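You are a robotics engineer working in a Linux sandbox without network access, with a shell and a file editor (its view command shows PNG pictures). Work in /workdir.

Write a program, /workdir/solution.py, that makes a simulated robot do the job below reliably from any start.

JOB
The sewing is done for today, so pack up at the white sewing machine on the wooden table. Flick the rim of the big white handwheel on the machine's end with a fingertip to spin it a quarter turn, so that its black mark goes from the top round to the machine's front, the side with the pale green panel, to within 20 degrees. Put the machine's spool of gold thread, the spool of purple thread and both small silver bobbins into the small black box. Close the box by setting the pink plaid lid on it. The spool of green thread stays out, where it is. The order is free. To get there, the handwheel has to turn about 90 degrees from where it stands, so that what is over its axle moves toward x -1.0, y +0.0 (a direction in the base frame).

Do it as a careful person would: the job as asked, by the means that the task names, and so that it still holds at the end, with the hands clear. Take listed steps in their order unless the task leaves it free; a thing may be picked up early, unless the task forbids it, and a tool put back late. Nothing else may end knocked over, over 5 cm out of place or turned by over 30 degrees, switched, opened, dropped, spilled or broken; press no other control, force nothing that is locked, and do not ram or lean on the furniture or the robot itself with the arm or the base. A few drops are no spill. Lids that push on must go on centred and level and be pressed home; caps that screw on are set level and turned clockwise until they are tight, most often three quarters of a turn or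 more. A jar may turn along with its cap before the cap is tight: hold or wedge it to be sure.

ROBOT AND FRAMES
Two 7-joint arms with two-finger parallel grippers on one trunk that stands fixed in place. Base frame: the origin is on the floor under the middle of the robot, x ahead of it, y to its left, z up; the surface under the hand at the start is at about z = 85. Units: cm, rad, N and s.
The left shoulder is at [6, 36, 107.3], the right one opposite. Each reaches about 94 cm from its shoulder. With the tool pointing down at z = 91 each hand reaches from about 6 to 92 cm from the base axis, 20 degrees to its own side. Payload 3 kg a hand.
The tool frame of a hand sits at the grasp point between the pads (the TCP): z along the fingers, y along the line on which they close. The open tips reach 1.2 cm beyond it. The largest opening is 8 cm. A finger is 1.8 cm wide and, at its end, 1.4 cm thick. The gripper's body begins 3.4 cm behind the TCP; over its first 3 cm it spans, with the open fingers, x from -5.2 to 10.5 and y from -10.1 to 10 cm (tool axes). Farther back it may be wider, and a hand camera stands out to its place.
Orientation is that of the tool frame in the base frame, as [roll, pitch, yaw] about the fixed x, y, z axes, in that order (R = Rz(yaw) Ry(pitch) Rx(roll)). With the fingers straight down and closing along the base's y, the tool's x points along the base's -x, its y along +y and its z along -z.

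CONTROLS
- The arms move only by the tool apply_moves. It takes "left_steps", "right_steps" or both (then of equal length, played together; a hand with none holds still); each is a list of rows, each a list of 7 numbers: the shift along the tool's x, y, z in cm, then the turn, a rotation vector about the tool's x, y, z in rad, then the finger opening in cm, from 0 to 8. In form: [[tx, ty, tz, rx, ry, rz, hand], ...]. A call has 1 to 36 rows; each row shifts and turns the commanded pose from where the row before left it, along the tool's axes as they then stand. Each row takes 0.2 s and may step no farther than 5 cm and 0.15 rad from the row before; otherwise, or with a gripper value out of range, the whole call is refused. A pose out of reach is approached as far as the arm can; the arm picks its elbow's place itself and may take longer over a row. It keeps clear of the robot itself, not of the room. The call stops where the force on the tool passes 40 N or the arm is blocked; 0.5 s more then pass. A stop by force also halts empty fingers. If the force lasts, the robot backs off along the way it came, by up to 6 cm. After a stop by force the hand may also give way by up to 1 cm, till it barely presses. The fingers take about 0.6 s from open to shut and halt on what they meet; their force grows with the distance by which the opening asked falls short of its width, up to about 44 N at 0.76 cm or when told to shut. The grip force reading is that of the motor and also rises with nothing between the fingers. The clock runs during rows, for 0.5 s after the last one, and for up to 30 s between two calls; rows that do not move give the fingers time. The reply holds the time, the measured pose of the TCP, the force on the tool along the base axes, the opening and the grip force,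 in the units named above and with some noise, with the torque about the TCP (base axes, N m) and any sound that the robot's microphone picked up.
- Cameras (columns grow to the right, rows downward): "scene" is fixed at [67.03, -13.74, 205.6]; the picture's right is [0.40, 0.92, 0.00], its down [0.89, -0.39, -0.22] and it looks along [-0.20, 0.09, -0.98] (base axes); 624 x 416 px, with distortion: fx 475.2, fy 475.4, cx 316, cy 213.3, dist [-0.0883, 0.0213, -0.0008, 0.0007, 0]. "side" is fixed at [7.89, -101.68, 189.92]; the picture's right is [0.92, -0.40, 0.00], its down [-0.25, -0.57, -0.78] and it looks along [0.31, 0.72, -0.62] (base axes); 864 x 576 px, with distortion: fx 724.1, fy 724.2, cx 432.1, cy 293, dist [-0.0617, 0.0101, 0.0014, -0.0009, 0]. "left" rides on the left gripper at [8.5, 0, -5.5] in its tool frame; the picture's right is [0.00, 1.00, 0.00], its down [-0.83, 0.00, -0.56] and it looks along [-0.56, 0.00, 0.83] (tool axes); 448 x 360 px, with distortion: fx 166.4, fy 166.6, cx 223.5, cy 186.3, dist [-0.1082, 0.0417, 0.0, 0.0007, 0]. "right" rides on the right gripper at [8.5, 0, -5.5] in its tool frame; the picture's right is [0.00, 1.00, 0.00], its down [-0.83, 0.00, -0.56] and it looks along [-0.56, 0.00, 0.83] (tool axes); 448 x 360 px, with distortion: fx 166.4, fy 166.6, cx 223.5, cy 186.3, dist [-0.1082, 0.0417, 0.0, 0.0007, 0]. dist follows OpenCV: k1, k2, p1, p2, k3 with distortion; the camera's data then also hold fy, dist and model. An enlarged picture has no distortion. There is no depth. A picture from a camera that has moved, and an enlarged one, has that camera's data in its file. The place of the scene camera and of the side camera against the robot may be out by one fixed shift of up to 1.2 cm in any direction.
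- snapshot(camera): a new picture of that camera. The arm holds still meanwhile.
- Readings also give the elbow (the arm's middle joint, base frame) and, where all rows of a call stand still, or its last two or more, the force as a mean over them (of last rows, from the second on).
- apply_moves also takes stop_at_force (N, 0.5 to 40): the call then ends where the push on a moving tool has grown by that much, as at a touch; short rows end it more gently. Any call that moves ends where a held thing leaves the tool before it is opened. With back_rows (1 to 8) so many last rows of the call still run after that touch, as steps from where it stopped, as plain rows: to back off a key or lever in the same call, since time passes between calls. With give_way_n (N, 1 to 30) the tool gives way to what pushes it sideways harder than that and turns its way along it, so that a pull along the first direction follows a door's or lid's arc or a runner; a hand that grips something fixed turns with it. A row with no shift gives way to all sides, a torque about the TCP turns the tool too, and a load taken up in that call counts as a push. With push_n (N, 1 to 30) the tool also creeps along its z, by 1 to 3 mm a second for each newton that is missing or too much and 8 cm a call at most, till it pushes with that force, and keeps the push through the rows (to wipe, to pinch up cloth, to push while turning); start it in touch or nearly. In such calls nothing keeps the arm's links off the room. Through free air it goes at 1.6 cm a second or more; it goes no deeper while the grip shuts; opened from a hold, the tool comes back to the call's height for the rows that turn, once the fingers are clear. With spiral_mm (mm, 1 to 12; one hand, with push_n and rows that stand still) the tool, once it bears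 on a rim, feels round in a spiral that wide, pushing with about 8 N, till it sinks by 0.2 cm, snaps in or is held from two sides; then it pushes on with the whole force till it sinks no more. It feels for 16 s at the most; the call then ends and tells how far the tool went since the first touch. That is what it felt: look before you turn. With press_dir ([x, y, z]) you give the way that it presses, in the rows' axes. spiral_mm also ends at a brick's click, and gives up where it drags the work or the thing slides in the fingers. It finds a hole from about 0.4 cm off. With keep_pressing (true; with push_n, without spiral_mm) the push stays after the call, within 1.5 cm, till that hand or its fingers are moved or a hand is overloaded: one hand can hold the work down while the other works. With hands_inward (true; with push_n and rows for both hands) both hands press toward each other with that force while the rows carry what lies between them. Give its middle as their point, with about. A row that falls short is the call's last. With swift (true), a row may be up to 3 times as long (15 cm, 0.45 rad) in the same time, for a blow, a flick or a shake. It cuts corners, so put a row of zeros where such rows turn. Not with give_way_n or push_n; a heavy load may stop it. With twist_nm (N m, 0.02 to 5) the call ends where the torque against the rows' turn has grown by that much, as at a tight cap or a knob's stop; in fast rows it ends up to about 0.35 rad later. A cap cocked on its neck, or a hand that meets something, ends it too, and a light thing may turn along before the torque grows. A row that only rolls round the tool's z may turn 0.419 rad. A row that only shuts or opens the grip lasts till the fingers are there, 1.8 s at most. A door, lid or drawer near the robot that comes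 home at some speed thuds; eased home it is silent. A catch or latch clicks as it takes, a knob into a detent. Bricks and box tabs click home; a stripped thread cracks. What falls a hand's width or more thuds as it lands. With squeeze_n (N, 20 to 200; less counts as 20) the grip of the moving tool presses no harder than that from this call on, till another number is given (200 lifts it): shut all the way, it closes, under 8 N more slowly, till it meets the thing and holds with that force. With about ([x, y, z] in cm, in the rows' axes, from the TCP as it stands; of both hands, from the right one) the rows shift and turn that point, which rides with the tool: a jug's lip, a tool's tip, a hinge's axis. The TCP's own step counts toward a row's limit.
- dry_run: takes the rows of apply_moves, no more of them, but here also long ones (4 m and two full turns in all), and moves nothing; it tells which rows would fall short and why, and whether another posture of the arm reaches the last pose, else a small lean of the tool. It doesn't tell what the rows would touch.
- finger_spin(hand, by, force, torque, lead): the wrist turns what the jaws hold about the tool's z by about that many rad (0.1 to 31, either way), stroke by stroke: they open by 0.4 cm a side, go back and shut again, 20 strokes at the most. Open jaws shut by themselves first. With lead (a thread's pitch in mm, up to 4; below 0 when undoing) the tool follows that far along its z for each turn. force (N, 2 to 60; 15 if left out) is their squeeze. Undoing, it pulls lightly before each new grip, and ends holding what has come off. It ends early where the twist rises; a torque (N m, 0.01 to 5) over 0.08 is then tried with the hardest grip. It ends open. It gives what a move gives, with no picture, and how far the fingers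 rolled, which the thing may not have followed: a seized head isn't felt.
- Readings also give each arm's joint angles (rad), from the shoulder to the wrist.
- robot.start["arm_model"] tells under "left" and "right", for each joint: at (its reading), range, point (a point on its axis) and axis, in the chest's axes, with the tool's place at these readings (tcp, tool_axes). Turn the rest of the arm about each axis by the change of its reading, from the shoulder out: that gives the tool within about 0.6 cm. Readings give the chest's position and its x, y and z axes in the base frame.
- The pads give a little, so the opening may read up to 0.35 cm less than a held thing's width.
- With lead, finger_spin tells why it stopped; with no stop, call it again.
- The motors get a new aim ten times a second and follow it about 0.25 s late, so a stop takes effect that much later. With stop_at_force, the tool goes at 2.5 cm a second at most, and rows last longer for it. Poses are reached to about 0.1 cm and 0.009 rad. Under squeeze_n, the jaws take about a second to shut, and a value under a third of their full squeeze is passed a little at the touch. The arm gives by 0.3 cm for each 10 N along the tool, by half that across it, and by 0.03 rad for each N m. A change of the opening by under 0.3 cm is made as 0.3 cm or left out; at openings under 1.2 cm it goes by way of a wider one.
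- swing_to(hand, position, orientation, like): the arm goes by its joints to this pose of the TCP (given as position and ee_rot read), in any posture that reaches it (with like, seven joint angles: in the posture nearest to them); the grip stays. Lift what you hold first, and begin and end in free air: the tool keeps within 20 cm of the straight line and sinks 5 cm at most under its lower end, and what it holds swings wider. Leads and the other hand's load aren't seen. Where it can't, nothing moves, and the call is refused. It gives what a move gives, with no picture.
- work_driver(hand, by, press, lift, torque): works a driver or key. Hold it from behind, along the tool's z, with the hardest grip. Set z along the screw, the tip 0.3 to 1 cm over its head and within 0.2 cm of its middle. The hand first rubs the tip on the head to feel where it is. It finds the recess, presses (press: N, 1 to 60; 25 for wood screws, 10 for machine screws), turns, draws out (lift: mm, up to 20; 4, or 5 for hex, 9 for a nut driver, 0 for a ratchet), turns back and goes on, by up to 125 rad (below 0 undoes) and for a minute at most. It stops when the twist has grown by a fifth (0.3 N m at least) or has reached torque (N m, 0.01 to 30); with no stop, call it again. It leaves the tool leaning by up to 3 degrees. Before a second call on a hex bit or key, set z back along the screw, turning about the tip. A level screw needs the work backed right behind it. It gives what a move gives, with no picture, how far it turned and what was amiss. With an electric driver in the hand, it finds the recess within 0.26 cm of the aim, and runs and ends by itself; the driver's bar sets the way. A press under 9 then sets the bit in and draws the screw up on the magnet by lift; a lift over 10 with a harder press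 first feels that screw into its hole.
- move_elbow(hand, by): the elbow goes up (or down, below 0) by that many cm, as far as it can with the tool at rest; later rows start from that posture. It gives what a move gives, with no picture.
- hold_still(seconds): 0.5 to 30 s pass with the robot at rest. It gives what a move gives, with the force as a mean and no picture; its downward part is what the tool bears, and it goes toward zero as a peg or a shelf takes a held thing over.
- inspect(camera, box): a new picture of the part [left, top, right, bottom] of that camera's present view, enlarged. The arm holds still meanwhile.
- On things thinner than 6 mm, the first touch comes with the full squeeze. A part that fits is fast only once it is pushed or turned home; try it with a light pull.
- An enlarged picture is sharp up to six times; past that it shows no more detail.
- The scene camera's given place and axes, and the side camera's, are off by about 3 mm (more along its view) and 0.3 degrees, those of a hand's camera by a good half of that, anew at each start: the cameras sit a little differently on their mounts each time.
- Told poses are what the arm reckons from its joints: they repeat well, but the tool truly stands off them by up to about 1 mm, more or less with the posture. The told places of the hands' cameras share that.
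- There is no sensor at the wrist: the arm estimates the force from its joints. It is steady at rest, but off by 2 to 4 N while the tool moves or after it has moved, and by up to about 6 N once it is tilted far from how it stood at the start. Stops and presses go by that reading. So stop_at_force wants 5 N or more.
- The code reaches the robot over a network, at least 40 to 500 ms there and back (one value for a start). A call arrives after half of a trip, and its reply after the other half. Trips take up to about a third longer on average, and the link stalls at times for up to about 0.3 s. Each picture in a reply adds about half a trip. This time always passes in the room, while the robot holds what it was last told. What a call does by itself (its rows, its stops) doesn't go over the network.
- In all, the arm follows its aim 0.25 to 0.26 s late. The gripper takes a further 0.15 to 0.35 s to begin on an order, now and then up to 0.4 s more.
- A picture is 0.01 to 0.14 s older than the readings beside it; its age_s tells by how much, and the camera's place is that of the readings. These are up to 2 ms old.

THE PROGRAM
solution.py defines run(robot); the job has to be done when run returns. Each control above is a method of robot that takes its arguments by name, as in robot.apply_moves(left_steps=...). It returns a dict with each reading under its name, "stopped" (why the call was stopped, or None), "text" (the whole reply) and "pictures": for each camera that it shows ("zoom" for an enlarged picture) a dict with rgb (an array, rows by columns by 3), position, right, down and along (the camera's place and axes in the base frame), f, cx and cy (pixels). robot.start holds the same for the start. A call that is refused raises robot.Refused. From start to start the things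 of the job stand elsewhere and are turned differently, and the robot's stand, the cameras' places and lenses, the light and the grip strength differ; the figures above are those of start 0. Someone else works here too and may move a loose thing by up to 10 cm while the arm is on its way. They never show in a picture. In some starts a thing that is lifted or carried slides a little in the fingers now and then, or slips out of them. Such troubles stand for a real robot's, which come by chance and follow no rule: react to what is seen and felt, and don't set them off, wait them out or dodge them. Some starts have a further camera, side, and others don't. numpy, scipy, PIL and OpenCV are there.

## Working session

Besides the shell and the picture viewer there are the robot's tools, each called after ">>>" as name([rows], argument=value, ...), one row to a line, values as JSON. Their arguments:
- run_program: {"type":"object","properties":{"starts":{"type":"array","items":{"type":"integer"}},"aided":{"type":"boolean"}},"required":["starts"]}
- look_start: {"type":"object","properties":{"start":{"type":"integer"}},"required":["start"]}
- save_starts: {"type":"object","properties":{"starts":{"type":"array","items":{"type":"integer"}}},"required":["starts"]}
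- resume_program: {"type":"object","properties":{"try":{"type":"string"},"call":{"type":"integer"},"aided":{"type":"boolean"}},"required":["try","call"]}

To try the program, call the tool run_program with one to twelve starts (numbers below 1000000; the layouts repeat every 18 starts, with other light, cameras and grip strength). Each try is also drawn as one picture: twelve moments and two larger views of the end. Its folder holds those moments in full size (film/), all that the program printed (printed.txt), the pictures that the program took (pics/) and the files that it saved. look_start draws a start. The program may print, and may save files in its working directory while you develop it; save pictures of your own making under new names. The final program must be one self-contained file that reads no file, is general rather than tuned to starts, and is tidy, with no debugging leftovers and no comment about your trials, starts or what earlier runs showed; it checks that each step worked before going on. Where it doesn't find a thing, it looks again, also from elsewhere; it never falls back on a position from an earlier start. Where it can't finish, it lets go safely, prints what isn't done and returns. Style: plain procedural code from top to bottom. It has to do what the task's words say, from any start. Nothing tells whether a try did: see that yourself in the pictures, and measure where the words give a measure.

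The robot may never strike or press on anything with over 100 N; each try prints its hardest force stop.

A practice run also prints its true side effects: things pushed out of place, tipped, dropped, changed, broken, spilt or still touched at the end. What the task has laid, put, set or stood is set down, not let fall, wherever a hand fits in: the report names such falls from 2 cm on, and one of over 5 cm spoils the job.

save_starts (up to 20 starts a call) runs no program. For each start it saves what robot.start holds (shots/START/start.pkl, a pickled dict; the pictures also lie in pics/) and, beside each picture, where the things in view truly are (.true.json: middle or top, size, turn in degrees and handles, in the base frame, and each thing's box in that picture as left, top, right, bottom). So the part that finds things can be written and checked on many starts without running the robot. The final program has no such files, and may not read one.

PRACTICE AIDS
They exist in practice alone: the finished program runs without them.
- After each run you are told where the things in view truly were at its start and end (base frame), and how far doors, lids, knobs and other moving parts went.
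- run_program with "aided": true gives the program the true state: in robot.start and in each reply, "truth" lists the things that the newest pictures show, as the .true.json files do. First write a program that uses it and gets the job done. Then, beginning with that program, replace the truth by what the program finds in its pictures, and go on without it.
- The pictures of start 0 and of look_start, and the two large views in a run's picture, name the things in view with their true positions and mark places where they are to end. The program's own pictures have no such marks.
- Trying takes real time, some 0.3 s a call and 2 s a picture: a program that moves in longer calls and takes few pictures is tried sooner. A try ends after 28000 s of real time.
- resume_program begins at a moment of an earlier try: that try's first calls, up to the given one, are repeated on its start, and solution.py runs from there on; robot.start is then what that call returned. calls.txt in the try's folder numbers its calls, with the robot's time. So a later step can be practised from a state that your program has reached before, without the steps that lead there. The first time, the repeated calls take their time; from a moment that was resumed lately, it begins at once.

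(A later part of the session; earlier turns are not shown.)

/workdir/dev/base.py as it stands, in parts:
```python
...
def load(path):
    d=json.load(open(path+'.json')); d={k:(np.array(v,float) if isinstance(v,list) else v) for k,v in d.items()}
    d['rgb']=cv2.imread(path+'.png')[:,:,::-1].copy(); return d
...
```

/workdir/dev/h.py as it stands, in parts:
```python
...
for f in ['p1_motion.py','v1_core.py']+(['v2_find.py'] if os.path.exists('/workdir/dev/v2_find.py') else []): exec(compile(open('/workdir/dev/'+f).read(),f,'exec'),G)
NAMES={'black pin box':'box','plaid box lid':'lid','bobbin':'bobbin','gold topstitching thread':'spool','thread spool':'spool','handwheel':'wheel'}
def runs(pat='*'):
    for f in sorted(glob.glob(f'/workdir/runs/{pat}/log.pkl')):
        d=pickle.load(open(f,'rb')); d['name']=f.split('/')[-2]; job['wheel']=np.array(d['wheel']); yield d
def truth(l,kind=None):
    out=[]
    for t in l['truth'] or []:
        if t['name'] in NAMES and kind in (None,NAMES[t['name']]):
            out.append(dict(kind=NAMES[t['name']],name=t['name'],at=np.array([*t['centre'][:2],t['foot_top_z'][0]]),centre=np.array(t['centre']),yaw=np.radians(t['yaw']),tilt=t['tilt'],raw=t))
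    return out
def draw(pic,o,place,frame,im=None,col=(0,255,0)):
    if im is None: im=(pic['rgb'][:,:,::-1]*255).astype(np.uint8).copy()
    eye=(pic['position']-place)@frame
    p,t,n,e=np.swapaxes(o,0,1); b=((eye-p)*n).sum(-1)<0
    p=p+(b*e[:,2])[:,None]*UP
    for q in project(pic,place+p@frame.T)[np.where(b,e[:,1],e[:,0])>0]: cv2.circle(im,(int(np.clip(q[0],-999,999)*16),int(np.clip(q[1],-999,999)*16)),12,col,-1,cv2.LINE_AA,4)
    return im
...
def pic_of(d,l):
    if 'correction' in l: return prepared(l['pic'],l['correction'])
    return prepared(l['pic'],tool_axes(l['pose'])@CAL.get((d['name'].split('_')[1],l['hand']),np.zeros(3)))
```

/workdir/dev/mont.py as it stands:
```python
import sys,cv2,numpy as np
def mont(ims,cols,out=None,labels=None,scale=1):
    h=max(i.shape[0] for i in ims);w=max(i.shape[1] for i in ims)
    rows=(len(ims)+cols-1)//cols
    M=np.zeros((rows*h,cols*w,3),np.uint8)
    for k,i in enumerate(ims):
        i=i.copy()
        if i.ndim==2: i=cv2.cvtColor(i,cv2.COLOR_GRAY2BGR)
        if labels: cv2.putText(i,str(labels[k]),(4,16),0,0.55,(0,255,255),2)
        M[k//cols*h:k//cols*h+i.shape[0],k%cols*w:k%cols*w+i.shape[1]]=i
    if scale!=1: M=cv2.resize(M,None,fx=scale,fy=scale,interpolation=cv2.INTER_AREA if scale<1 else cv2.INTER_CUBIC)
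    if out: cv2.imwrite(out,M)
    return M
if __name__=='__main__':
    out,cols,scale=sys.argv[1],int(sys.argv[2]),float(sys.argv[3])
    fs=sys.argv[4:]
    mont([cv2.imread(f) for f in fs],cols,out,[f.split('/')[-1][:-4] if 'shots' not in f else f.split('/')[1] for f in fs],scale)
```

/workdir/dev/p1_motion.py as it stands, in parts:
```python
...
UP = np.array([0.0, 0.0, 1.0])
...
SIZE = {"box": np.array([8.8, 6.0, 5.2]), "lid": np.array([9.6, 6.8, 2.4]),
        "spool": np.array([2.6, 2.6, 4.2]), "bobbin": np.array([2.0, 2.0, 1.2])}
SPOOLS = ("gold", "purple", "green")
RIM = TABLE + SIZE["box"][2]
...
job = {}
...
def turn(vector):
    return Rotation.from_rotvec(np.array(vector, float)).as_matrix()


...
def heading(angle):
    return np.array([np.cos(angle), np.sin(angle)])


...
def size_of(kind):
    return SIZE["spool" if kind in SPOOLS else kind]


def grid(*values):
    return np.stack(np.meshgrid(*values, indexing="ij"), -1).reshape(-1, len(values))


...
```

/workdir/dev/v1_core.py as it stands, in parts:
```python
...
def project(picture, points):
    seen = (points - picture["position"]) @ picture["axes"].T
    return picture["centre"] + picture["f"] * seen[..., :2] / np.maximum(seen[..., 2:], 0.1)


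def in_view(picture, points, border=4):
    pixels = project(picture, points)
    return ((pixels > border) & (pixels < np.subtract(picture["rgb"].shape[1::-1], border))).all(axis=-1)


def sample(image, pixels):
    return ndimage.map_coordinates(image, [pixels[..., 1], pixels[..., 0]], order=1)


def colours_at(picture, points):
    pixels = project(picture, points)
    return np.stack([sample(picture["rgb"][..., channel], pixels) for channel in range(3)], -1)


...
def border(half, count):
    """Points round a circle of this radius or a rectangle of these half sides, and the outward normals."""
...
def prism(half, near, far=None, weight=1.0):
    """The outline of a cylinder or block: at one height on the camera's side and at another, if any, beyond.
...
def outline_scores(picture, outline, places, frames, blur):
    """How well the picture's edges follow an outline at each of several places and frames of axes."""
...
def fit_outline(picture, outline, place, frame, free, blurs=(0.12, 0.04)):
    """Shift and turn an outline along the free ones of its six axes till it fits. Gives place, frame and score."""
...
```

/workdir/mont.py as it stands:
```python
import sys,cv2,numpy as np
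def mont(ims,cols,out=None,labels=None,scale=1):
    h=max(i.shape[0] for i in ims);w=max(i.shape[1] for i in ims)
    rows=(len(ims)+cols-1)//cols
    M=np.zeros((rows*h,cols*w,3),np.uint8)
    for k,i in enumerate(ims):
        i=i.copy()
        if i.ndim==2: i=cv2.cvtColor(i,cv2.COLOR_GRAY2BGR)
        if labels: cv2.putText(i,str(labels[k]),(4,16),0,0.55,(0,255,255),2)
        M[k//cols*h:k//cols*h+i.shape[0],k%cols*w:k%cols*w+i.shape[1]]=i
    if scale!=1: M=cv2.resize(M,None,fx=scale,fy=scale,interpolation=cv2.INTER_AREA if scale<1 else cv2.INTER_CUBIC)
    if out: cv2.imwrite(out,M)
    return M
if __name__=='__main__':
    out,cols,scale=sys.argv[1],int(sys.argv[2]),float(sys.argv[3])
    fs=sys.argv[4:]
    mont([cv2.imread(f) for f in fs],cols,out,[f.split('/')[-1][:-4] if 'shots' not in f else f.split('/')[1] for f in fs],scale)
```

View /workdir/v/a.png

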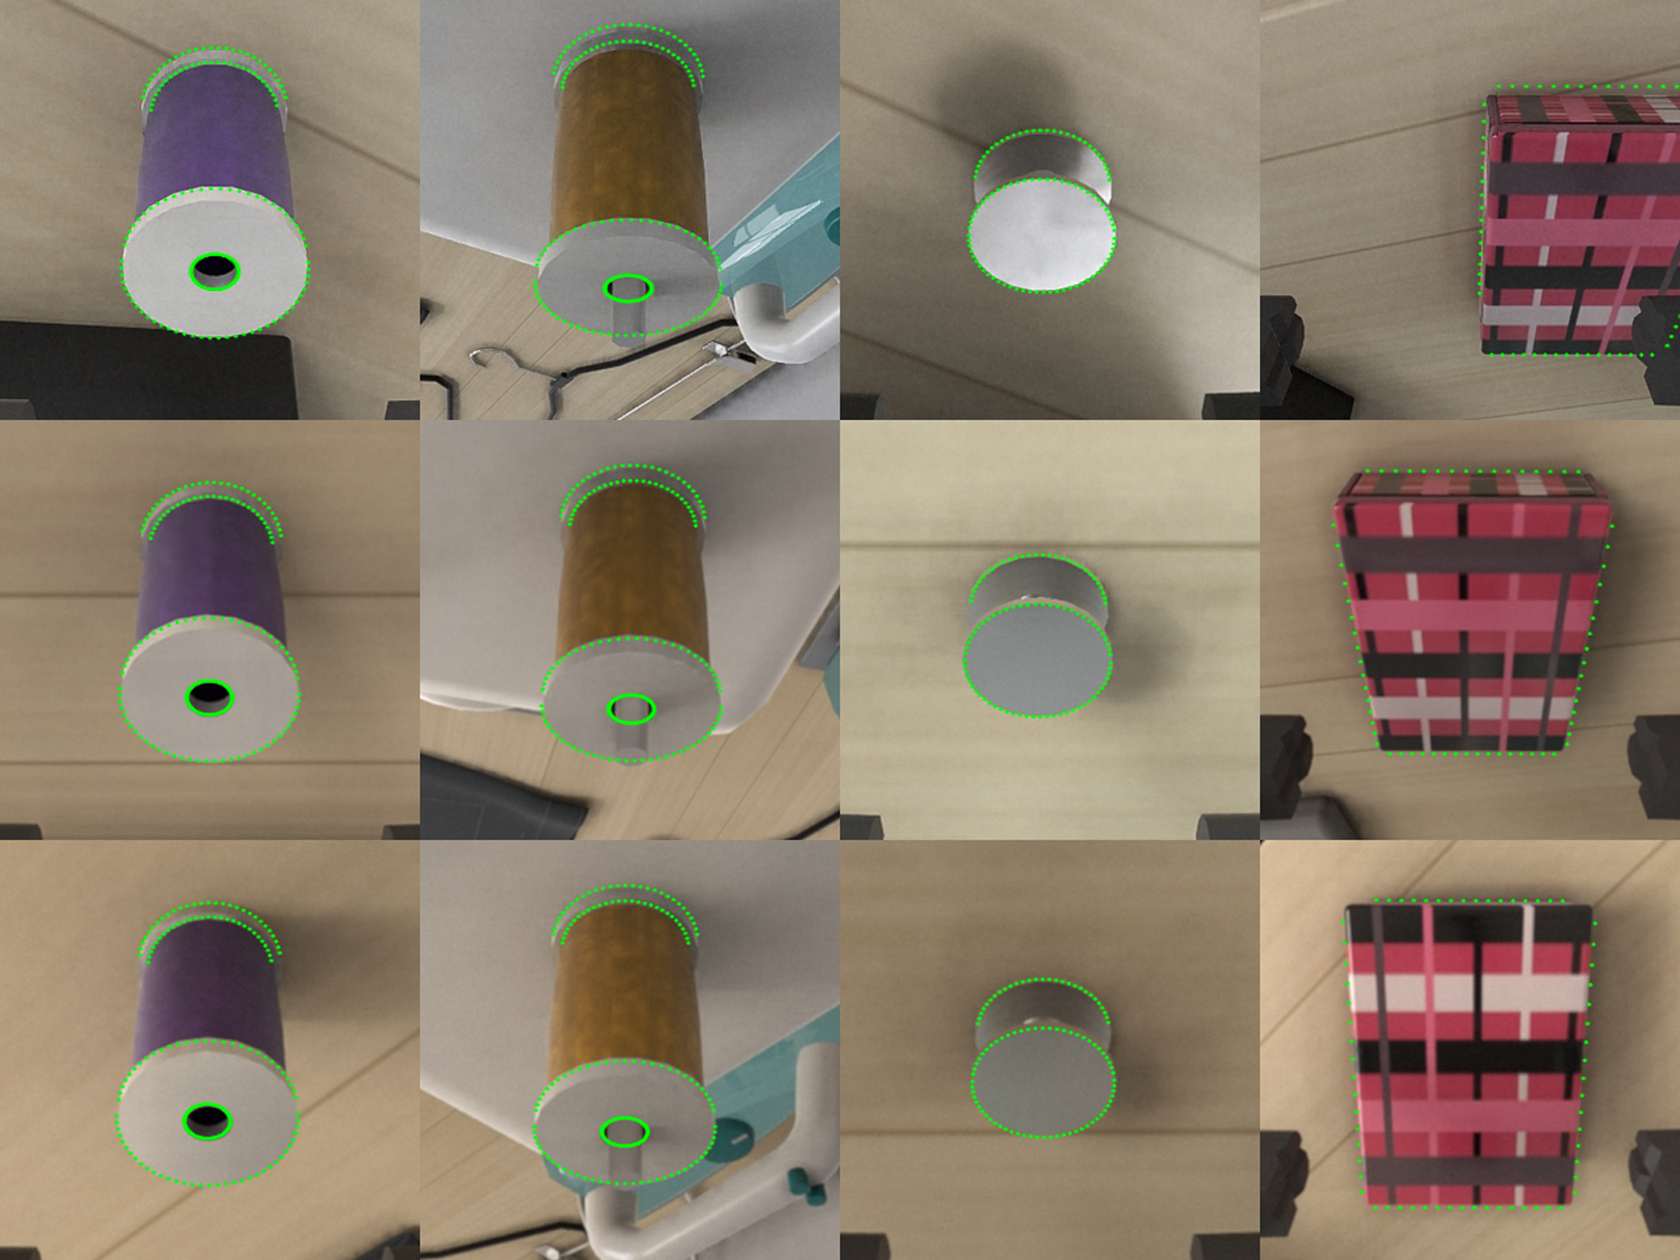

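```bash
cd /workdir && cat > /tmp/t6.py <<'E'
exec(open('/workdir/dev/h.py').read())
P=[]
for d in runs('01[49]*'):
    for l in d['log']:
        if l['tag'] in('again lid',):
            T=truth(l,'lid')
            if T and T[0]['tilt']==0 and np.linalg.norm((T[0]['at']-l['point'])[:2])<0.3:
                pic=pic_of(d,l); t=T[0]
                p,F,s=fit_outline(pic,prism((4.73,3.34),0,2.35),t['at'],turn(UP*t['yaw']),(0,1,5),(0.2,0.1,0.04))
                def f(v): return -outline_scores(pic,prism((v[0],v[1]),0,2.35),(p+[v[2],v[3],0])[None],F[None],0.04)[0]
                v0=np.array([4.73,3.34,0,0]); r=optimize.minimize(f,v0,method='Nelder-Mead',options=dict(initial_simplex=v0+0.05*np.eye(5,4,-1)))
                print(d['name'],l['pose'][2].round(),r.x,round(-r.fun,2),t['raw']['size'],t['raw']['foot_top_z']); P.append(r.x)
print(np.median(P,0))
E
python /tmp/t6.py | tail -22
cat > dev/v2_find.py <<'E'


# ---------------------------------------------------------------- finding things

OUTLINES = {
    "box": prism((4.37, 2.98), 0, 5.15),
    "lid": prism((4.73, 3.34), 0, 2.35),
    "spool": np.vstack([prism(1.3, 4.0, 4.2, 0.7), prism(0.33, 4.2, 4.2, 0.2), prism(1.13, 0.25, None, 0.3)]),
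    "bobbin": np.vstack([prism(1.0, 1.15, 1.2), prism(1.0, 0, None, 0.3)])}
LEAST_SCORE = {"box": 0.3, "lid": 0.3, "spool": 0.25, "bobbin": 0.2}


def hsv_at(picture, points):
    """Hue in degrees, saturation and value at these points."""
    colours = colours_at(picture, points)
    return np.moveaxis(cv2.cvtColor(colours.reshape(-1, 1, 3), cv2.COLOR_RGB2HSV).reshape(colours.shape), -1, 0)


def ring_at(places, radius, height, count=8):
    return np.asarray(places)[..., None, :] + border(radius, count)[0] + UP * height


def has_colours_of(picture, shape, places):
    """Which of these places show the colours that the top of this shape would have there."""
    top = SIZE[shape][2]
    if shape == "box":
        return (hsv_at(picture, ring_at(places, 2.3, top, 16))[2] < 0.16).mean(axis=-1) > 0.3
    if shape == "lid":
        hue, saturation, _ = hsv_at(picture, ring_at(places, 2.6, top, 16))
        return ((np.abs(hue - 343) < 17) & (saturation > 0.35)).mean(axis=-1) > 0.25
    _, saturation, value = hsv_at(picture, ring_at(places, 0.6 * SIZE[shape][0] / 2, top))
    if shape == "spool":
        return ((saturation < 0.3) & (value > 0.25)).mean(axis=-1) > 0.7
    _, outer_saturation, outer_value = hsv_at(picture, ring_at(places, 1.5, top))
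    greyer = np.median(outer_saturation, axis=-1) - np.median(saturation, axis=-1) > 0.04
    return greyer | (np.median(value, axis=-1) > 1.5 * np.median(outer_value, axis=-1))


def thread_colour(picture, place):
    """The colour of the thread on a standing spool, or "spool" if its top hides the thread."""
    eye = picture["position"] - place
    aside = np.linalg.norm(eye[:2])
    seen_below = 4.0 - 0.2 * (eye[2] - 4.0) / max(aside - 1.3, 0.01)
    if seen_below < 1.5:
        return "spool"
    spots = grid(np.arctan2(eye[1], eye[0]) + np.array([-0.4, 0, 0.4]), np.linspace(0.3, 0.7, 3) * seen_below)
    colour = np.median(colours_at(picture, place + np.c_[1.15 * heading(spots[:, 0]).T, spots[:, 1]]), axis=0)
    red, green, blue = colour / np.median(colours_at(picture, ring_at(place, 0.8, 4.2)), axis=0)
    if blue > 1.15 * green:
        return "purple"
    if green > 1.1 * red:
        return "green"
    return "gold" if red > 2 * blue else "spool"


def sightings(picture, shape, around, radius):
    """The things of a shape that stand level with a place and within a radius of it, the clearest first."""
    size, outline = SIZE[shape], OUTLINES[shape]
    step, yaws = (0.2, [0.0]) if size[0] == size[1] else (0.5, np.arange(24) * np.pi / 24)
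    places = around + grid(*[np.arange(-radius, radius + 0.01, step)] * 2, [0])
    places = places[in_view(picture, places + UP * size[2], 12)]
    places = places[has_colours_of(picture, shape, places)] if len(places) else places
    if not len(places):
        return []
    frames = [turn(UP * yaw) for yaw in yaws]
    scores = np.array([outline_scores(picture, outline[::4], places, frame[None], 0.7 * step) for frame in frames]) * 4
    found = []
    for _ in range(6):
        which, where = np.unravel_index(scores.argmax(), scores.shape)
        if scores[which, where] < 0.7 * LEAST_SCORE[shape]:
            break
        free = (0, 1) if len(yaws) == 1 else (0, 1, 5)
        place, frame, score = fit_outline(picture, outline, places[where], frames[which], free, (step / 2, 0.04))
        scores[:, np.linalg.norm(places - places[where], axis=1) < 0.75 * size[1]] = 0
        if score > LEAST_SCORE[shape]:
            found.append({"kind": thread_colour(picture, place) if shape == "spool" else shape, "at": place,
                          "yaw": np.arctan2(frame[1, 0], frame[0, 0]), "score": score})
    return sorted(found, key=lambda thing: -thing["score"])
E
cat > dev/ev_survey.py <<'E'
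exec(open('/workdir/dev/h.py').read())
rec=[];t0=time.time();n=0
for d in runs(sys.argv[1]):
    for i,l in [x for x in enumerate(d['log']) if x[1]['tag']=='survey'][:8]:
        pic=pic_of(d,l); n+=1
        for k in('box','lid','spool','bobbin'):
            F=sightings(pic,k,np.r_[l['point'][:2],85],24); T=[t for t in truth(l,k) if t['at'][2]<86]
            for f in F:
                e=min([np.linalg.norm(f['at']-t['at']) for t in T]+[99])
                rec.append((k,e<1.5,f['score'],e,d['name'],i,f))
            for t in T:
                if in_view(pic,t['at']+UP*SIZE[k][2]+border(SIZE[k][0]/2,8)[0]).all() and np.abs(t['at']-l['point'])[:2].max()<24 and not any(np.linalg.norm(f['at']-t['at'])<1.5 for f in F): print('MISS',d['name'],i,k,t['at'])
print('%.2f s per tile'%((time.time()-t0)/n))
for k in('box','lid','spool','bobbin'):
    T=np.array([r[2:4] for r in rec if r[0]==k and r[1]]); print(k,len(T),'score',np.percentile(T[:,0],[0,5,25,50,100]),'err',np.percentile(T[:,1],[50,90,100]))
    for r in sorted([r for r in rec if r[0]==k and not r[1]],key=lambda r:-r[2])[:8]: print('   false',round(r[2],2),r[4],r[5],r[6]['kind'],r[6]['at'])
    print('   nfalse',sum(r[0]==k and not r[1] for r in rec))
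print([(r[4][4:],r[6]['kind'],r[6]['at'][:2].round().tolist()) for r in rec if r[0]=='spool' and r[1]])
pickle.dump(rec,open('/tmp/rec.pkl','wb'))
E
python dev/ev_survey.py '01[49]*'
```

```text
019_start21 91.0 [ 4.75  3.35  0.01 -0.  ] 0.64 [9.6, 6.8, 2.4] [85.0, 87.4]
019_start21 99.0 [4.76 3.36 0.   0.01] 0.58 [9.6, 6.8, 2.4] [85.0, 87.4]
019_start21 91.0 [ 4.75  3.35  0.   -0.01] 0.6 [9.6, 6.8, 2.4] [85.0, 87.4]
019_start23 99.0 [ 4.75  3.36 -0.01  0.  ] 0.56 [9.6, 6.8, 2.4] [85.0, 87.4]
019_start23 91.0 [ 4.73  3.36 -0.    0.  ] 0.57 [9.6, 6.8, 2.4] [85.0, 87.4]
019_start23 99.0 [ 4.76  3.36  0.   -0.  ] 0.54 [9.6, 6.8, 2.4] [85.0, 87.4]
019_start23 91.0 [ 4.74  3.35  0.01 -0.  ] 0.57 [9.6, 6.8, 2.4] [85.0, 87.4]
019_start24 99.0 [ 4.76  3.38 -0.    0.01] 0.6 [9.6, 6.8, 2.4] [85.0, 87.4]
019_start24 91.0 [ 4.72  3.36 -0.01  0.  ] 0.63 [9.6, 6.8, 2.4] [85.0, 87.4]
019_start24 99.0 [ 4.75  3.37  0.01 -0.02] 0.56 [9.6, 6.8, 2.4] [85.0, 87.4]
019_start24 91.0 [ 4.75  3.35 -0.    0.  ] 0.54 [9.6, 6.8, 2.4] [85.0, 87.4]
019_start26 99.0 [ 4.76  3.37 -0.01  0.  ] 0.59 [9.6, 6.8, 2.4] [85.0, 87.4]
019_start26 91.0 [4.76 3.35 0.01 0.01] 0.62 [9.6, 6.8, 2.4] [85.0, 87.4]
019_start31 99.0 [4.75 3.36 0.   0.01] 0.6 [9.6, 6.8, 2.4] [85.0, 87.4]
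019_start31 91.0 [ 4.74  3.33 -0.    0.01] 0.62 [9.6, 6.8, 2.4] [85.0, 87.4]
019_start31 99.0 [ 4.74  3.35  0.   -0.  ] 0.69 [9.6, 6.8, 2.4] [88.4, 90.8]
019_start31 95.0 [ 4.75  3.34  0.01 -0.01] 0.7 [9.6, 6.8, 2.4] [88.4, 90.8]
019_start31 99.0 [4.74 3.35 0.   0.01] 0.63 [9.6, 6.8, 2.4] [85.0, 87.4]
019_start31 91.0 [ 4.75  3.34  0.01 -0.  ] 0.61 [9.6, 6.8, 2.4] [85.0, 87.4]
019_start31 99.0 [ 4.75  3.36 -0.01  0.01] 0.58 [9.6, 6.8, 2.4] [85.0, 87.4]
019_start31 91.0 [ 4.71  3.34  0.01 -0.  ] 0.6 [9.6, 6.8, 2.4] [85.0, 87.4]
[4.75 3.36 0.   0.  ]
MISS 019_start22 2 lid [25.1  6.  85. ]
1.88 s per tile
box 22 score [0.3  0.39 0.5  0.58 0.65] err [0.2  0.33 0.45]
   false 0.56 014_start6 5 box [44.93 49.24 85.  ]
   false 0.45 019_start22 2 box [23.83  6.22 85.  ]
   false 0.37 014_start6 3 box [48.84 49.45 85.  ]
   false 0.37 014_start2 5 box [49.07 34.13 85.  ]
   false 0.37 019_start23 3 box [39.07 39.8  85.  ]
   false 0.37 019_start24 3 box [48.3  49.21 85.  ]
   false 0.36 014_start2 5 box [52.66 37.05 85.  ]
   false 0.34 014_start2 9 box [74.64  6.44 85.  ]
   nfalse 12
lid 15 score [0.31 0.34 0.41 0.5  0.62] err [0.17 1.24 1.4 ]
   false 0.5 019_start22 2 lid [23.52  5.87 85.  ]
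   false 0.4 019_start23 4 lid [40.1  12.16 85.  ]
   false 0.32 019_start22 2 lid [29.13  5.48 85.  ]
   false 0.31 019_start31 2 lid [33.83 14.58 85.  ]
   nfalse 4
spool 17 score [0.61 0.61 0.66 0.67 0.75] err [0.18 0.24 0.43]
   false 0.72 014_start2 7 green [ 44.79 -30.28  85.  ]
   false 0.7 014_start2 8 green [ 44.83 -30.28  85.  ]
   false 0.7 014_start10 7 green [ 39.86 -24.95  85.  ]
   false 0.69 019_start31 8 green [ 45.05 -30.18  85.  ]
   false 0.69 019_start31 6 green [ 44.97 -30.19  85.  ]
   false 0.69 014_start2 6 green [ 44.78 -30.23  85.  ]
   false 0.69 019_start23 7 green [ 34.84 -25.07  85.  ]
   false 0.69 019_start23 6 spool [ 34.83 -25.06  85.  ]
   nfalse 67
bobbin 56 score [0.27 0.44 0.51 0.55 0.69] err [0.2  0.54 0.68]
   false 0.53 014_start10 2 bobbin [43.58 17.85 85.  ]
   false 0.51 014_start6 2 bobbin [32.12 35.29 85.  ]
   false 0.51 019_start24 2 bobbin [31.34 35.11 85.  ]
   false 0.5 019_start24 3 bobbin [31.36 35.08 85.  ]
   false 0.5 019_start31 2 bobbin [28.99  6.7  85.  ]
   false 0.5 014_start10 4 bobbin [43.65 18.24 85.  ]
   false 0.49 014_start6 3 bobbin [31.97 35.24 85.  ]
   false 0.48 019_start21 2 bobbin [27.59  4.17 85.  ]
   nfalse 270
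[('start10', 'spool', [29.0, -25.0]), ('start10', 'spool', [28.0, -25.0]), ('start17', 'purple', [27.0, -34.0]), ('start2', 'spool', [31.0, -17.0]), ('start6', 'purple', [42.0, -23.0]), ('start6', 'purple', [42.0, -23.0]), ('start21', 'purple', [27.0, -8.0]), ('start21', 'purple', [28.0, -8.0]), ('start22', 'spool', [32.0, -20.0]), ('start23', 'purple', [39.0, -5.0]), ('start23', 'purple', [39.0, -5.0]), ('start23', 'purple', [39.0, -5.0]), ('start24', 'purple', [42.0, -23.0]), ('start24', 'purple', [42.0, -23.0]), ('start26', 'purple', [30.0, -11.0]), ('start31', 'purple', [35.0, -4.0]), ('start31', 'purple', [35.0, -4.0])]
```

```bash
cd /workdir && cat > /tmp/t7.py <<'E'
exec(open('/workdir/dev/h.py').read())
rec=pickle.load(open('/tmp/rec.pkl','rb')); D={d['name']:d for d in runs('01[49]*')}
print({t['name'] for d in D.values() for l in d['log'] for t in l['truth'] or []})
ims=[];lab=[]
for kind,n in(('bobbin',30),('box',10)):
  R=[]
  for r in sorted([r for r in rec if r[0]==kind and not r[1]],key=lambda r:-r[2]):
    d=D[r[4]]; l=d['log'][r[5]]; pic=pic_of(d,l)
    if kind=='bobbin' and any(np.linalg.norm((t['at']-r[6]['at'])[:2])<SIZE[t['kind']][0]/2+1.5 for t in truth(l) if t['kind']!='wheel'): continue
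    im=draw(pic,OUTLINES[kind][::4],r[6]['at'],turn(UP*r[6]['yaw'])); u,v=project(pic,r[6]['at']+UP).astype(int); h=35 if kind=='bobbin' else 90
    im=cv2.copyMakeBorder(im,100,100,100,100,0)[v+100-h:v+100+h,u+100-h:u+100+h]; ims.append(cv2.resize(im,(150,150))); lab.append('%.2f'%r[2]); R.append(r)
    if len(R)==n: break
for r in sorted([r for r in rec if r[0]=='bobbin' and r[1]],key=lambda r:r[2])[:10]:
    d=D[r[4]]; l=d['log'][r[5]]; pic=pic_of(d,l); im=draw(pic,OUTLINES['bobbin'][:0],r[6]['at'],np.eye(3)); u,v=project(pic,r[6]['at']+UP).astype(int); h=35
    im=cv2.copyMakeBorder(im,100,100,100,100,0)[v+100-h:v+100+h,u+100-h:u+100+h]; ims.append(cv2.resize(im,(150,150))); lab.append('T %.2f'%r[2])
mont(ims,10,'v/a.png',lab)
E
python /tmp/t7.py
```

```text
{'feed dog', 'denim shorts', 'sewing machine', 'handwheel', 'felt pressing board', 'presser foot', 'presser foot lever', 'black pin box', 'silicone iron rest', 'stitch dial', 'plaid box lid', 'linen square', 'denim offcut', 'iron heat dial', 'gold topstitching thread', 'sewing machine power key', 'thread spool', 'iron', 'bobbin', 'start and stop key'}Traceback (most recent call last):
  File "/tmp/t7.py", line 9, in <module>
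    if kind=='bobbin' and any(np.linalg.norm((t['at']-r[6]['at'])[:2])<SIZE[t['kind']][0]/2+1.5 for t in truth(l) if t['kind']!='wheel'): continue
                                                                                                         ~~~~~^^^
  File "<string>", line 14, in truth
KeyError: 'foot_top_z'
```

View /workdir/v/a.png

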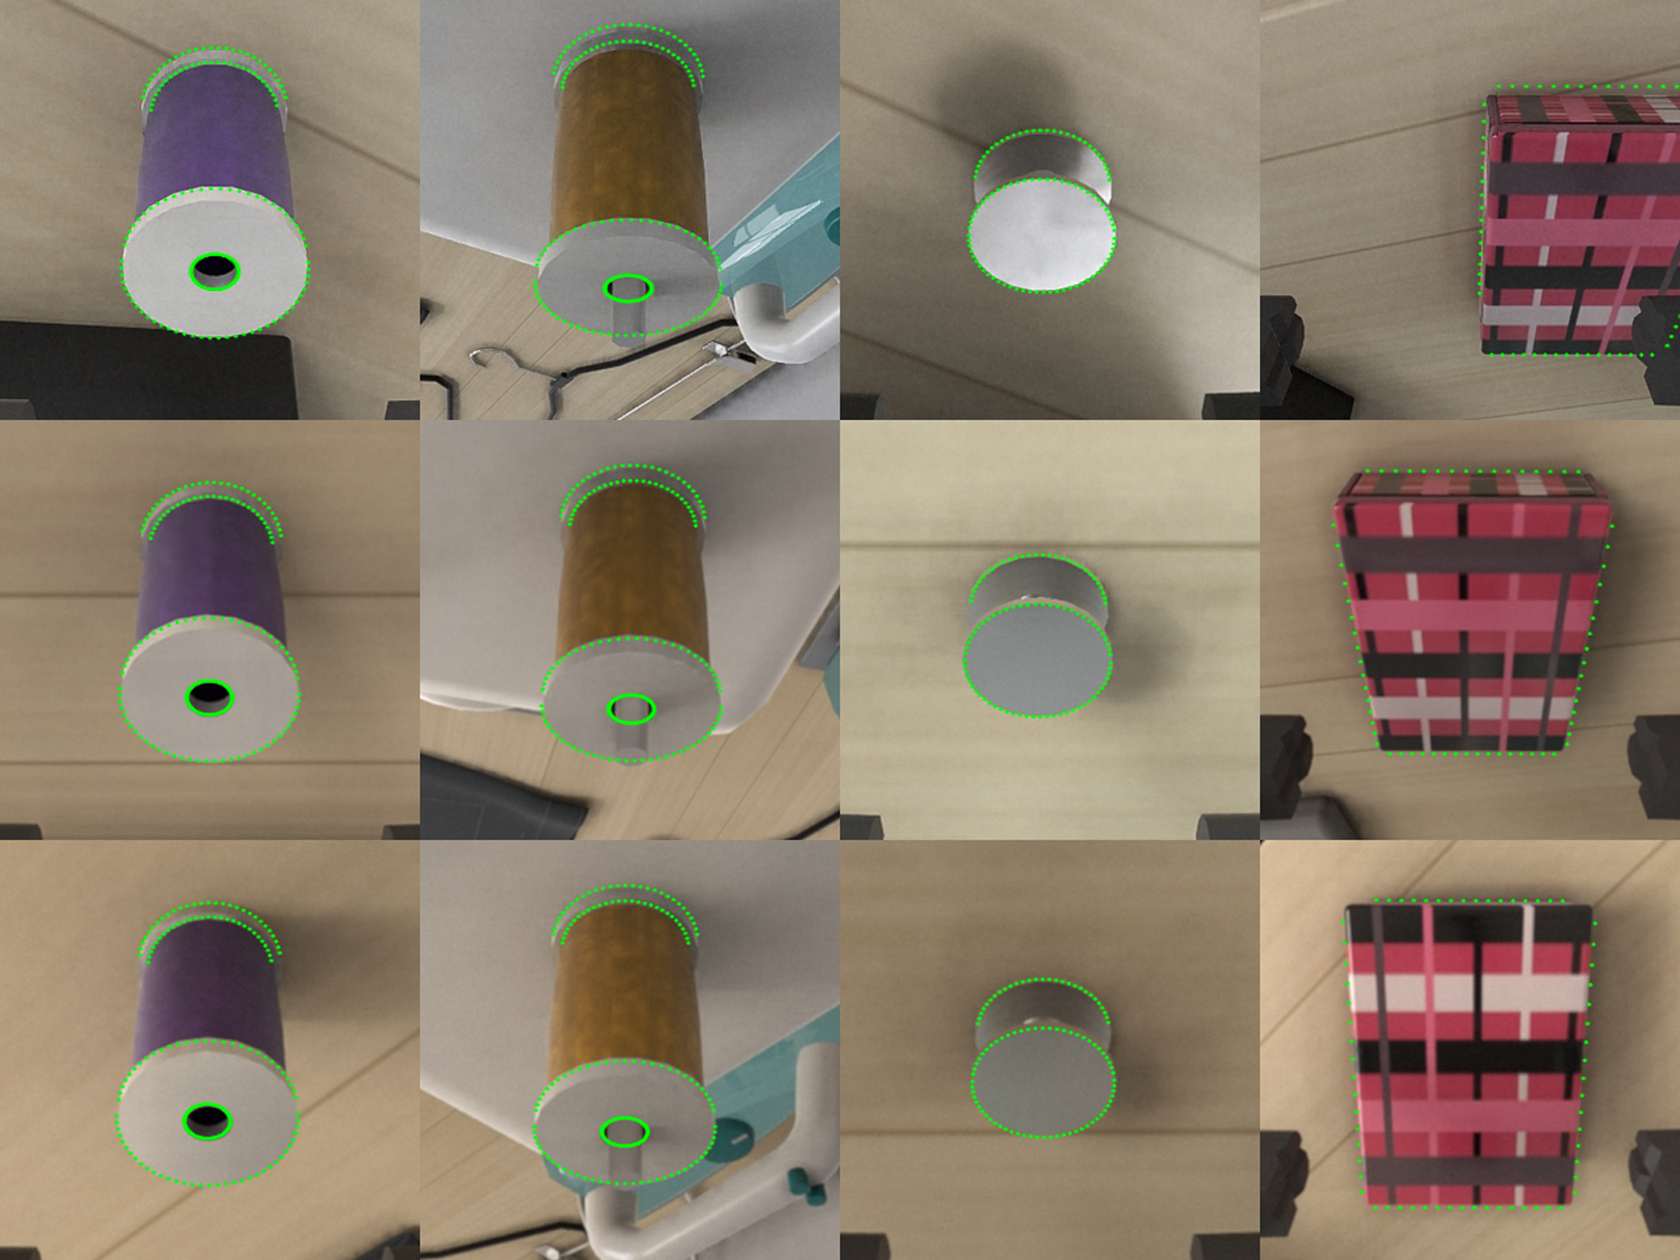

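```bash
cd /workdir && sed -i "s/,'handwheel':'wheel'}/}/" dev/h.py && python /tmp/t7.py >/dev/null && python - <<'E'
import cv2
print(cv2.imread('/workdir/v/a.png').shape)
E
```

```text
(750, 1500, 3)
```

View /workdir/v/a.png

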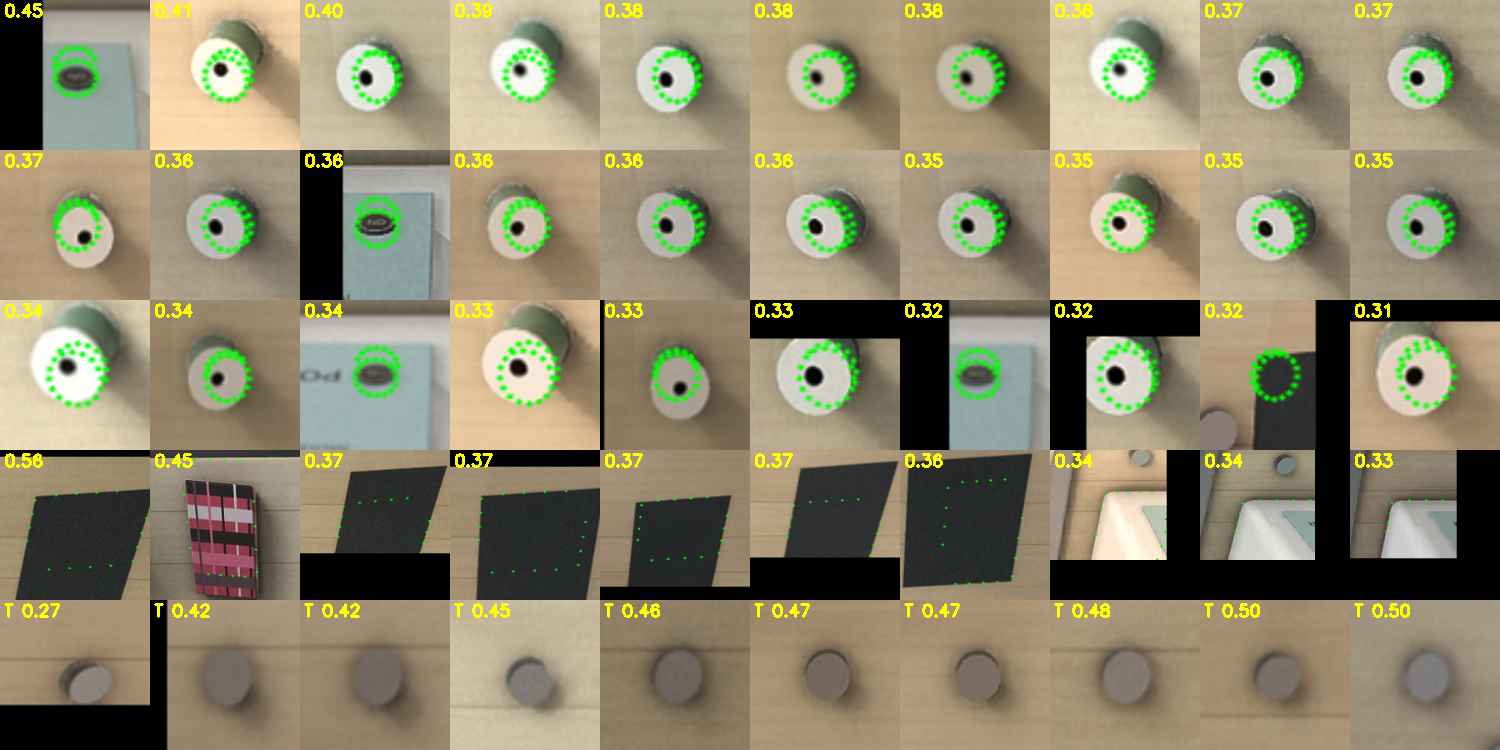

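```bash
cd /workdir && cat > dev/v2_find.py <<'E'


# ---------------------------------------------------------------- finding things

OUTLINES = {
    "box": prism((4.37, 2.98), 0, 5.15),
    "lid": prism((4.75, 3.35), 0, 2.35),
    "spool": np.vstack([prism(1.3, 4.0, 4.2, 0.7), prism(0.33, 4.2, 4.2, 0.2), prism(1.13, 0.25, None, 0.3)]),
    "bobbin": np.vstack([prism(1.0, 1.15, 1.2), prism(1.0, 0, None, 0.3)])}
LEAST_SCORE = {"box": 0.33, "lid": 0.33, "spool": 0.3, "bobbin": 0.25}


def hsv_at(picture, points):
    """Hue in degrees, saturation and value at these points."""
    colours = colours_at(picture, points)
    return np.moveaxis(cv2.cvtColor(colours.reshape(-1, 1, 3), cv2.COLOR_RGB2HSV).reshape(colours.shape), -1, 0)


def ring_at(places, radius, height, count=8):
    return np.asarray(places)[..., None, :] + border(radius, count)[0] + UP * height


def is_pink(picture, points):
    hue, saturation, value = hsv_at(picture, points)
    return (np.abs(hue - 343) < 17) & (saturation > 0.35) & (value > 0.15)


def has_colours_of(picture, shape, places):
    """Which of these places show the colours that the top of this shape would have there."""
    radius, top = SIZE[shape][1] / 2, SIZE[shape][2]
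    inner = ring_at(places, 0.65 * radius, top, 8 if radius < 2 else 24)
    if shape == "lid":
        return is_pink(picture, inner).mean(axis=-1) > 0.25
    _, saturation, value = hsv_at(picture, inner)
    if shape == "box":
        black = value < 0.17 * np.percentile(picture["rgb"][::4, ::4, 0], 85)
        return (black.mean(axis=-1) > 0.2) & (is_pink(picture, inner).mean(axis=-1) < 0.1)
    _, outer_saturation, outer_value = hsv_at(picture, ring_at(places, radius + 0.5, top))
    middle, plain = hsv_at(picture, places + UP * top)[2], np.median(value, axis=-1)
    if shape == "spool":
        return (np.median(saturation, axis=-1) < 0.3) & (plain > 0.2) & (np.ptp(value, axis=-1) < 0.6 * plain)
    apart = (outer_saturation - saturation > 0.03) | (value > 1.5 * outer_value)
    return (apart.mean(axis=-1) > 0.6) & (np.ptp(value, axis=-1) < 0.5 * plain) & (middle > 0.75 * plain)


def thread_colour(picture, place):
    """The colour of the thread on a standing spool, or "spool" if its top hides the thread."""
    eye = picture["position"] - place
    aside = np.linalg.norm(eye[:2])
    seen_below = 4.0 - 0.2 * (eye[2] - 4.0) / max(aside - 1.3, 0.01)
    if seen_below < 1.5:
        return "spool"
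    spots = grid(np.arctan2(eye[1], eye[0]) + np.array([-0.4, 0, 0.4]), np.linspace(0.3, 0.7, 3) * seen_below)
    colour = np.median(colours_at(picture, place + np.c_[1.15 * heading(spots[:, 0]).T, spots[:, 1]]), axis=0)
    red, green, blue = colour / np.median(colours_at(picture, ring_at(place, 0.8, 4.2)), axis=0)
    if blue > 1.15 * green:
        return "purple"
    if green > 1.1 * red:
        return "green"
    return "gold" if red > 2 * blue else "spool"


def clearest(things):
    """The things by their scores, without those that overlap a clearer one."""
    kept = []
    for thing in sorted(things, key=lambda thing: -thing["score"]):
        if all(np.linalg.norm(thing["at"] - other["at"]) > 0.75 * size_of(thing["kind"])[1] for other in kept):
            kept.append(thing)
    return kept


def sightings(picture, shape, around, radius):
    """The things of a shape that stand level with a place and within a radius of it, the clearest first."""
    size, outline = SIZE[shape], OUTLINES[shape]
    step, yaws, free = (0.2, [0.0], (0, 1)) if size[0] < 4 else (0.4, np.arange(30) * np.pi / 30, (0, 1, 5))
    places = around + grid(*[np.arange(-radius, radius + 0.01, step)] * 2, [0])
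    places = places[in_view(picture, places + UP * size[2], 12)]
    places = places[has_colours_of(picture, shape, places)] if len(places) else places
    if not len(places):
        return []
    frames = [turn(UP * yaw) for yaw in yaws]
    scores = np.array([outline_scores(picture, outline[::4], places, frame[None], 0.6 * step) for frame in frames]) * 4
    found = []
    for _ in range(5):
        which, where = np.unravel_index(scores.argmax(), scores.shape)
        if scores[which, where] < 0.7 * LEAST_SCORE[shape]:
            break
        place, frame, score = fit_outline(picture, outline, places[where], frames[which], free, (step / 2, 0.04))
        scores[:, np.linalg.norm(places - places[where], axis=1) < 0.9] = 0
        if score > LEAST_SCORE[shape] and has_colours_of(picture, shape, place):
            found.append({"kind": thread_colour(picture, place) if shape == "spool" else shape, "at": place,
                          "yaw": np.arctan2(frame[1, 0], frame[0, 0]), "score": score})
    return clearest(found)
E
python - <<'E'
s=open('/workdir/dev/v1_core.py').read()
s=s.replace('''def sample(image, pixels):
    return ndimage.map_coordinates(image, [pixels[..., 1], pixels[..., 0]], order=1)
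''','''def sample(image, pixels, mode="constant"):
    flat = pixels.reshape(-1, 2)
    return ndimage.map_coordinates(image, flat.T[::-1], order=1, mode=mode).reshape(pixels.shape[:-1])
''').replace('sample(picture["rgb"][..., channel], pixels)','sample(picture["rgb"][..., channel], pixels, "nearest")')
open('/workdir/dev/v1_core.py','w').write(s)
s=open('/workdir/dev/p1_motion.py').read()
s=s.replace('''SPOOLS = ("gold", "purple", "green")''','''SPOOLS = ("gold", "purple", "green", "spool")''')
open('/workdir/dev/p1_motion.py','w').write(s)
s=open('/workdir/dev/ev_survey.py').read()
s=s.replace("rec.append((k,e<1.5","if k=='spool' and np.linalg.norm(f['at'][:2]-job['wheel'][:2]-[-34,-31.9])<1: e=0.2; f['kind']+='G'\n                rec.append((k,e<1.5")
s=s.replace("print([(r[4][4:],r[6]['kind'],r[6]['at'][:2].round().tolist()) for r in rec if r[0]=='spool' and r[1]])","import collections; print(collections.Counter(r[6]['kind'] for r in rec if r[0]=='spool' and r[1]))")
open('/workdir/dev/ev_survey.py','w').write(s)
E
python dev/ev_survey.py '01[49]*'
```

```text
0.99 s per tile
box 21 score [0.39 0.41 0.51 0.58 0.65] err [0.19 0.31 0.45]
   nfalse 0
lid 16 score [0.36 0.4  0.45 0.52 0.63] err [0.2  0.75 0.95]
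   false 0.4 019_start23 4 lid [40.13 12.15 85.  ]
   nfalse 1
spool 49 score [0.5  0.55 0.64 0.67 0.75] err [0.2  0.2  0.43]
   false 0.3 014_start2 9 spool [62.65  4.67 85.  ]
   nfalse 1
bobbin 56 score [0.42 0.47 0.51 0.55 0.69] err [0.2  0.45 0.62]
   false 0.41 019_start22 7 bobbin [22.03  3.15 85.  ]
   false 0.4 014_start10 3 bobbin [37.77 19.06 85.  ]
   false 0.39 014_start6 3 bobbin [36.08 31.01 85.  ]
   false 0.39 019_start24 3 bobbin [35.38 30.76 85.  ]
   false 0.39 019_start22 2 bobbin [22.57  8.32 85.  ]
   false 0.38 014_start6 2 bobbin [36.11 30.94 85.  ]
   false 0.37 019_start24 2 bobbin [35.38 30.77 85.  ]
   false 0.36 019_start23 2 bobbin [39.06 -4.05 85.  ]
   nfalse 91
Counter({'greenG': 31, 'purple': 13, 'spool': 4, 'spoolG': 1})
```

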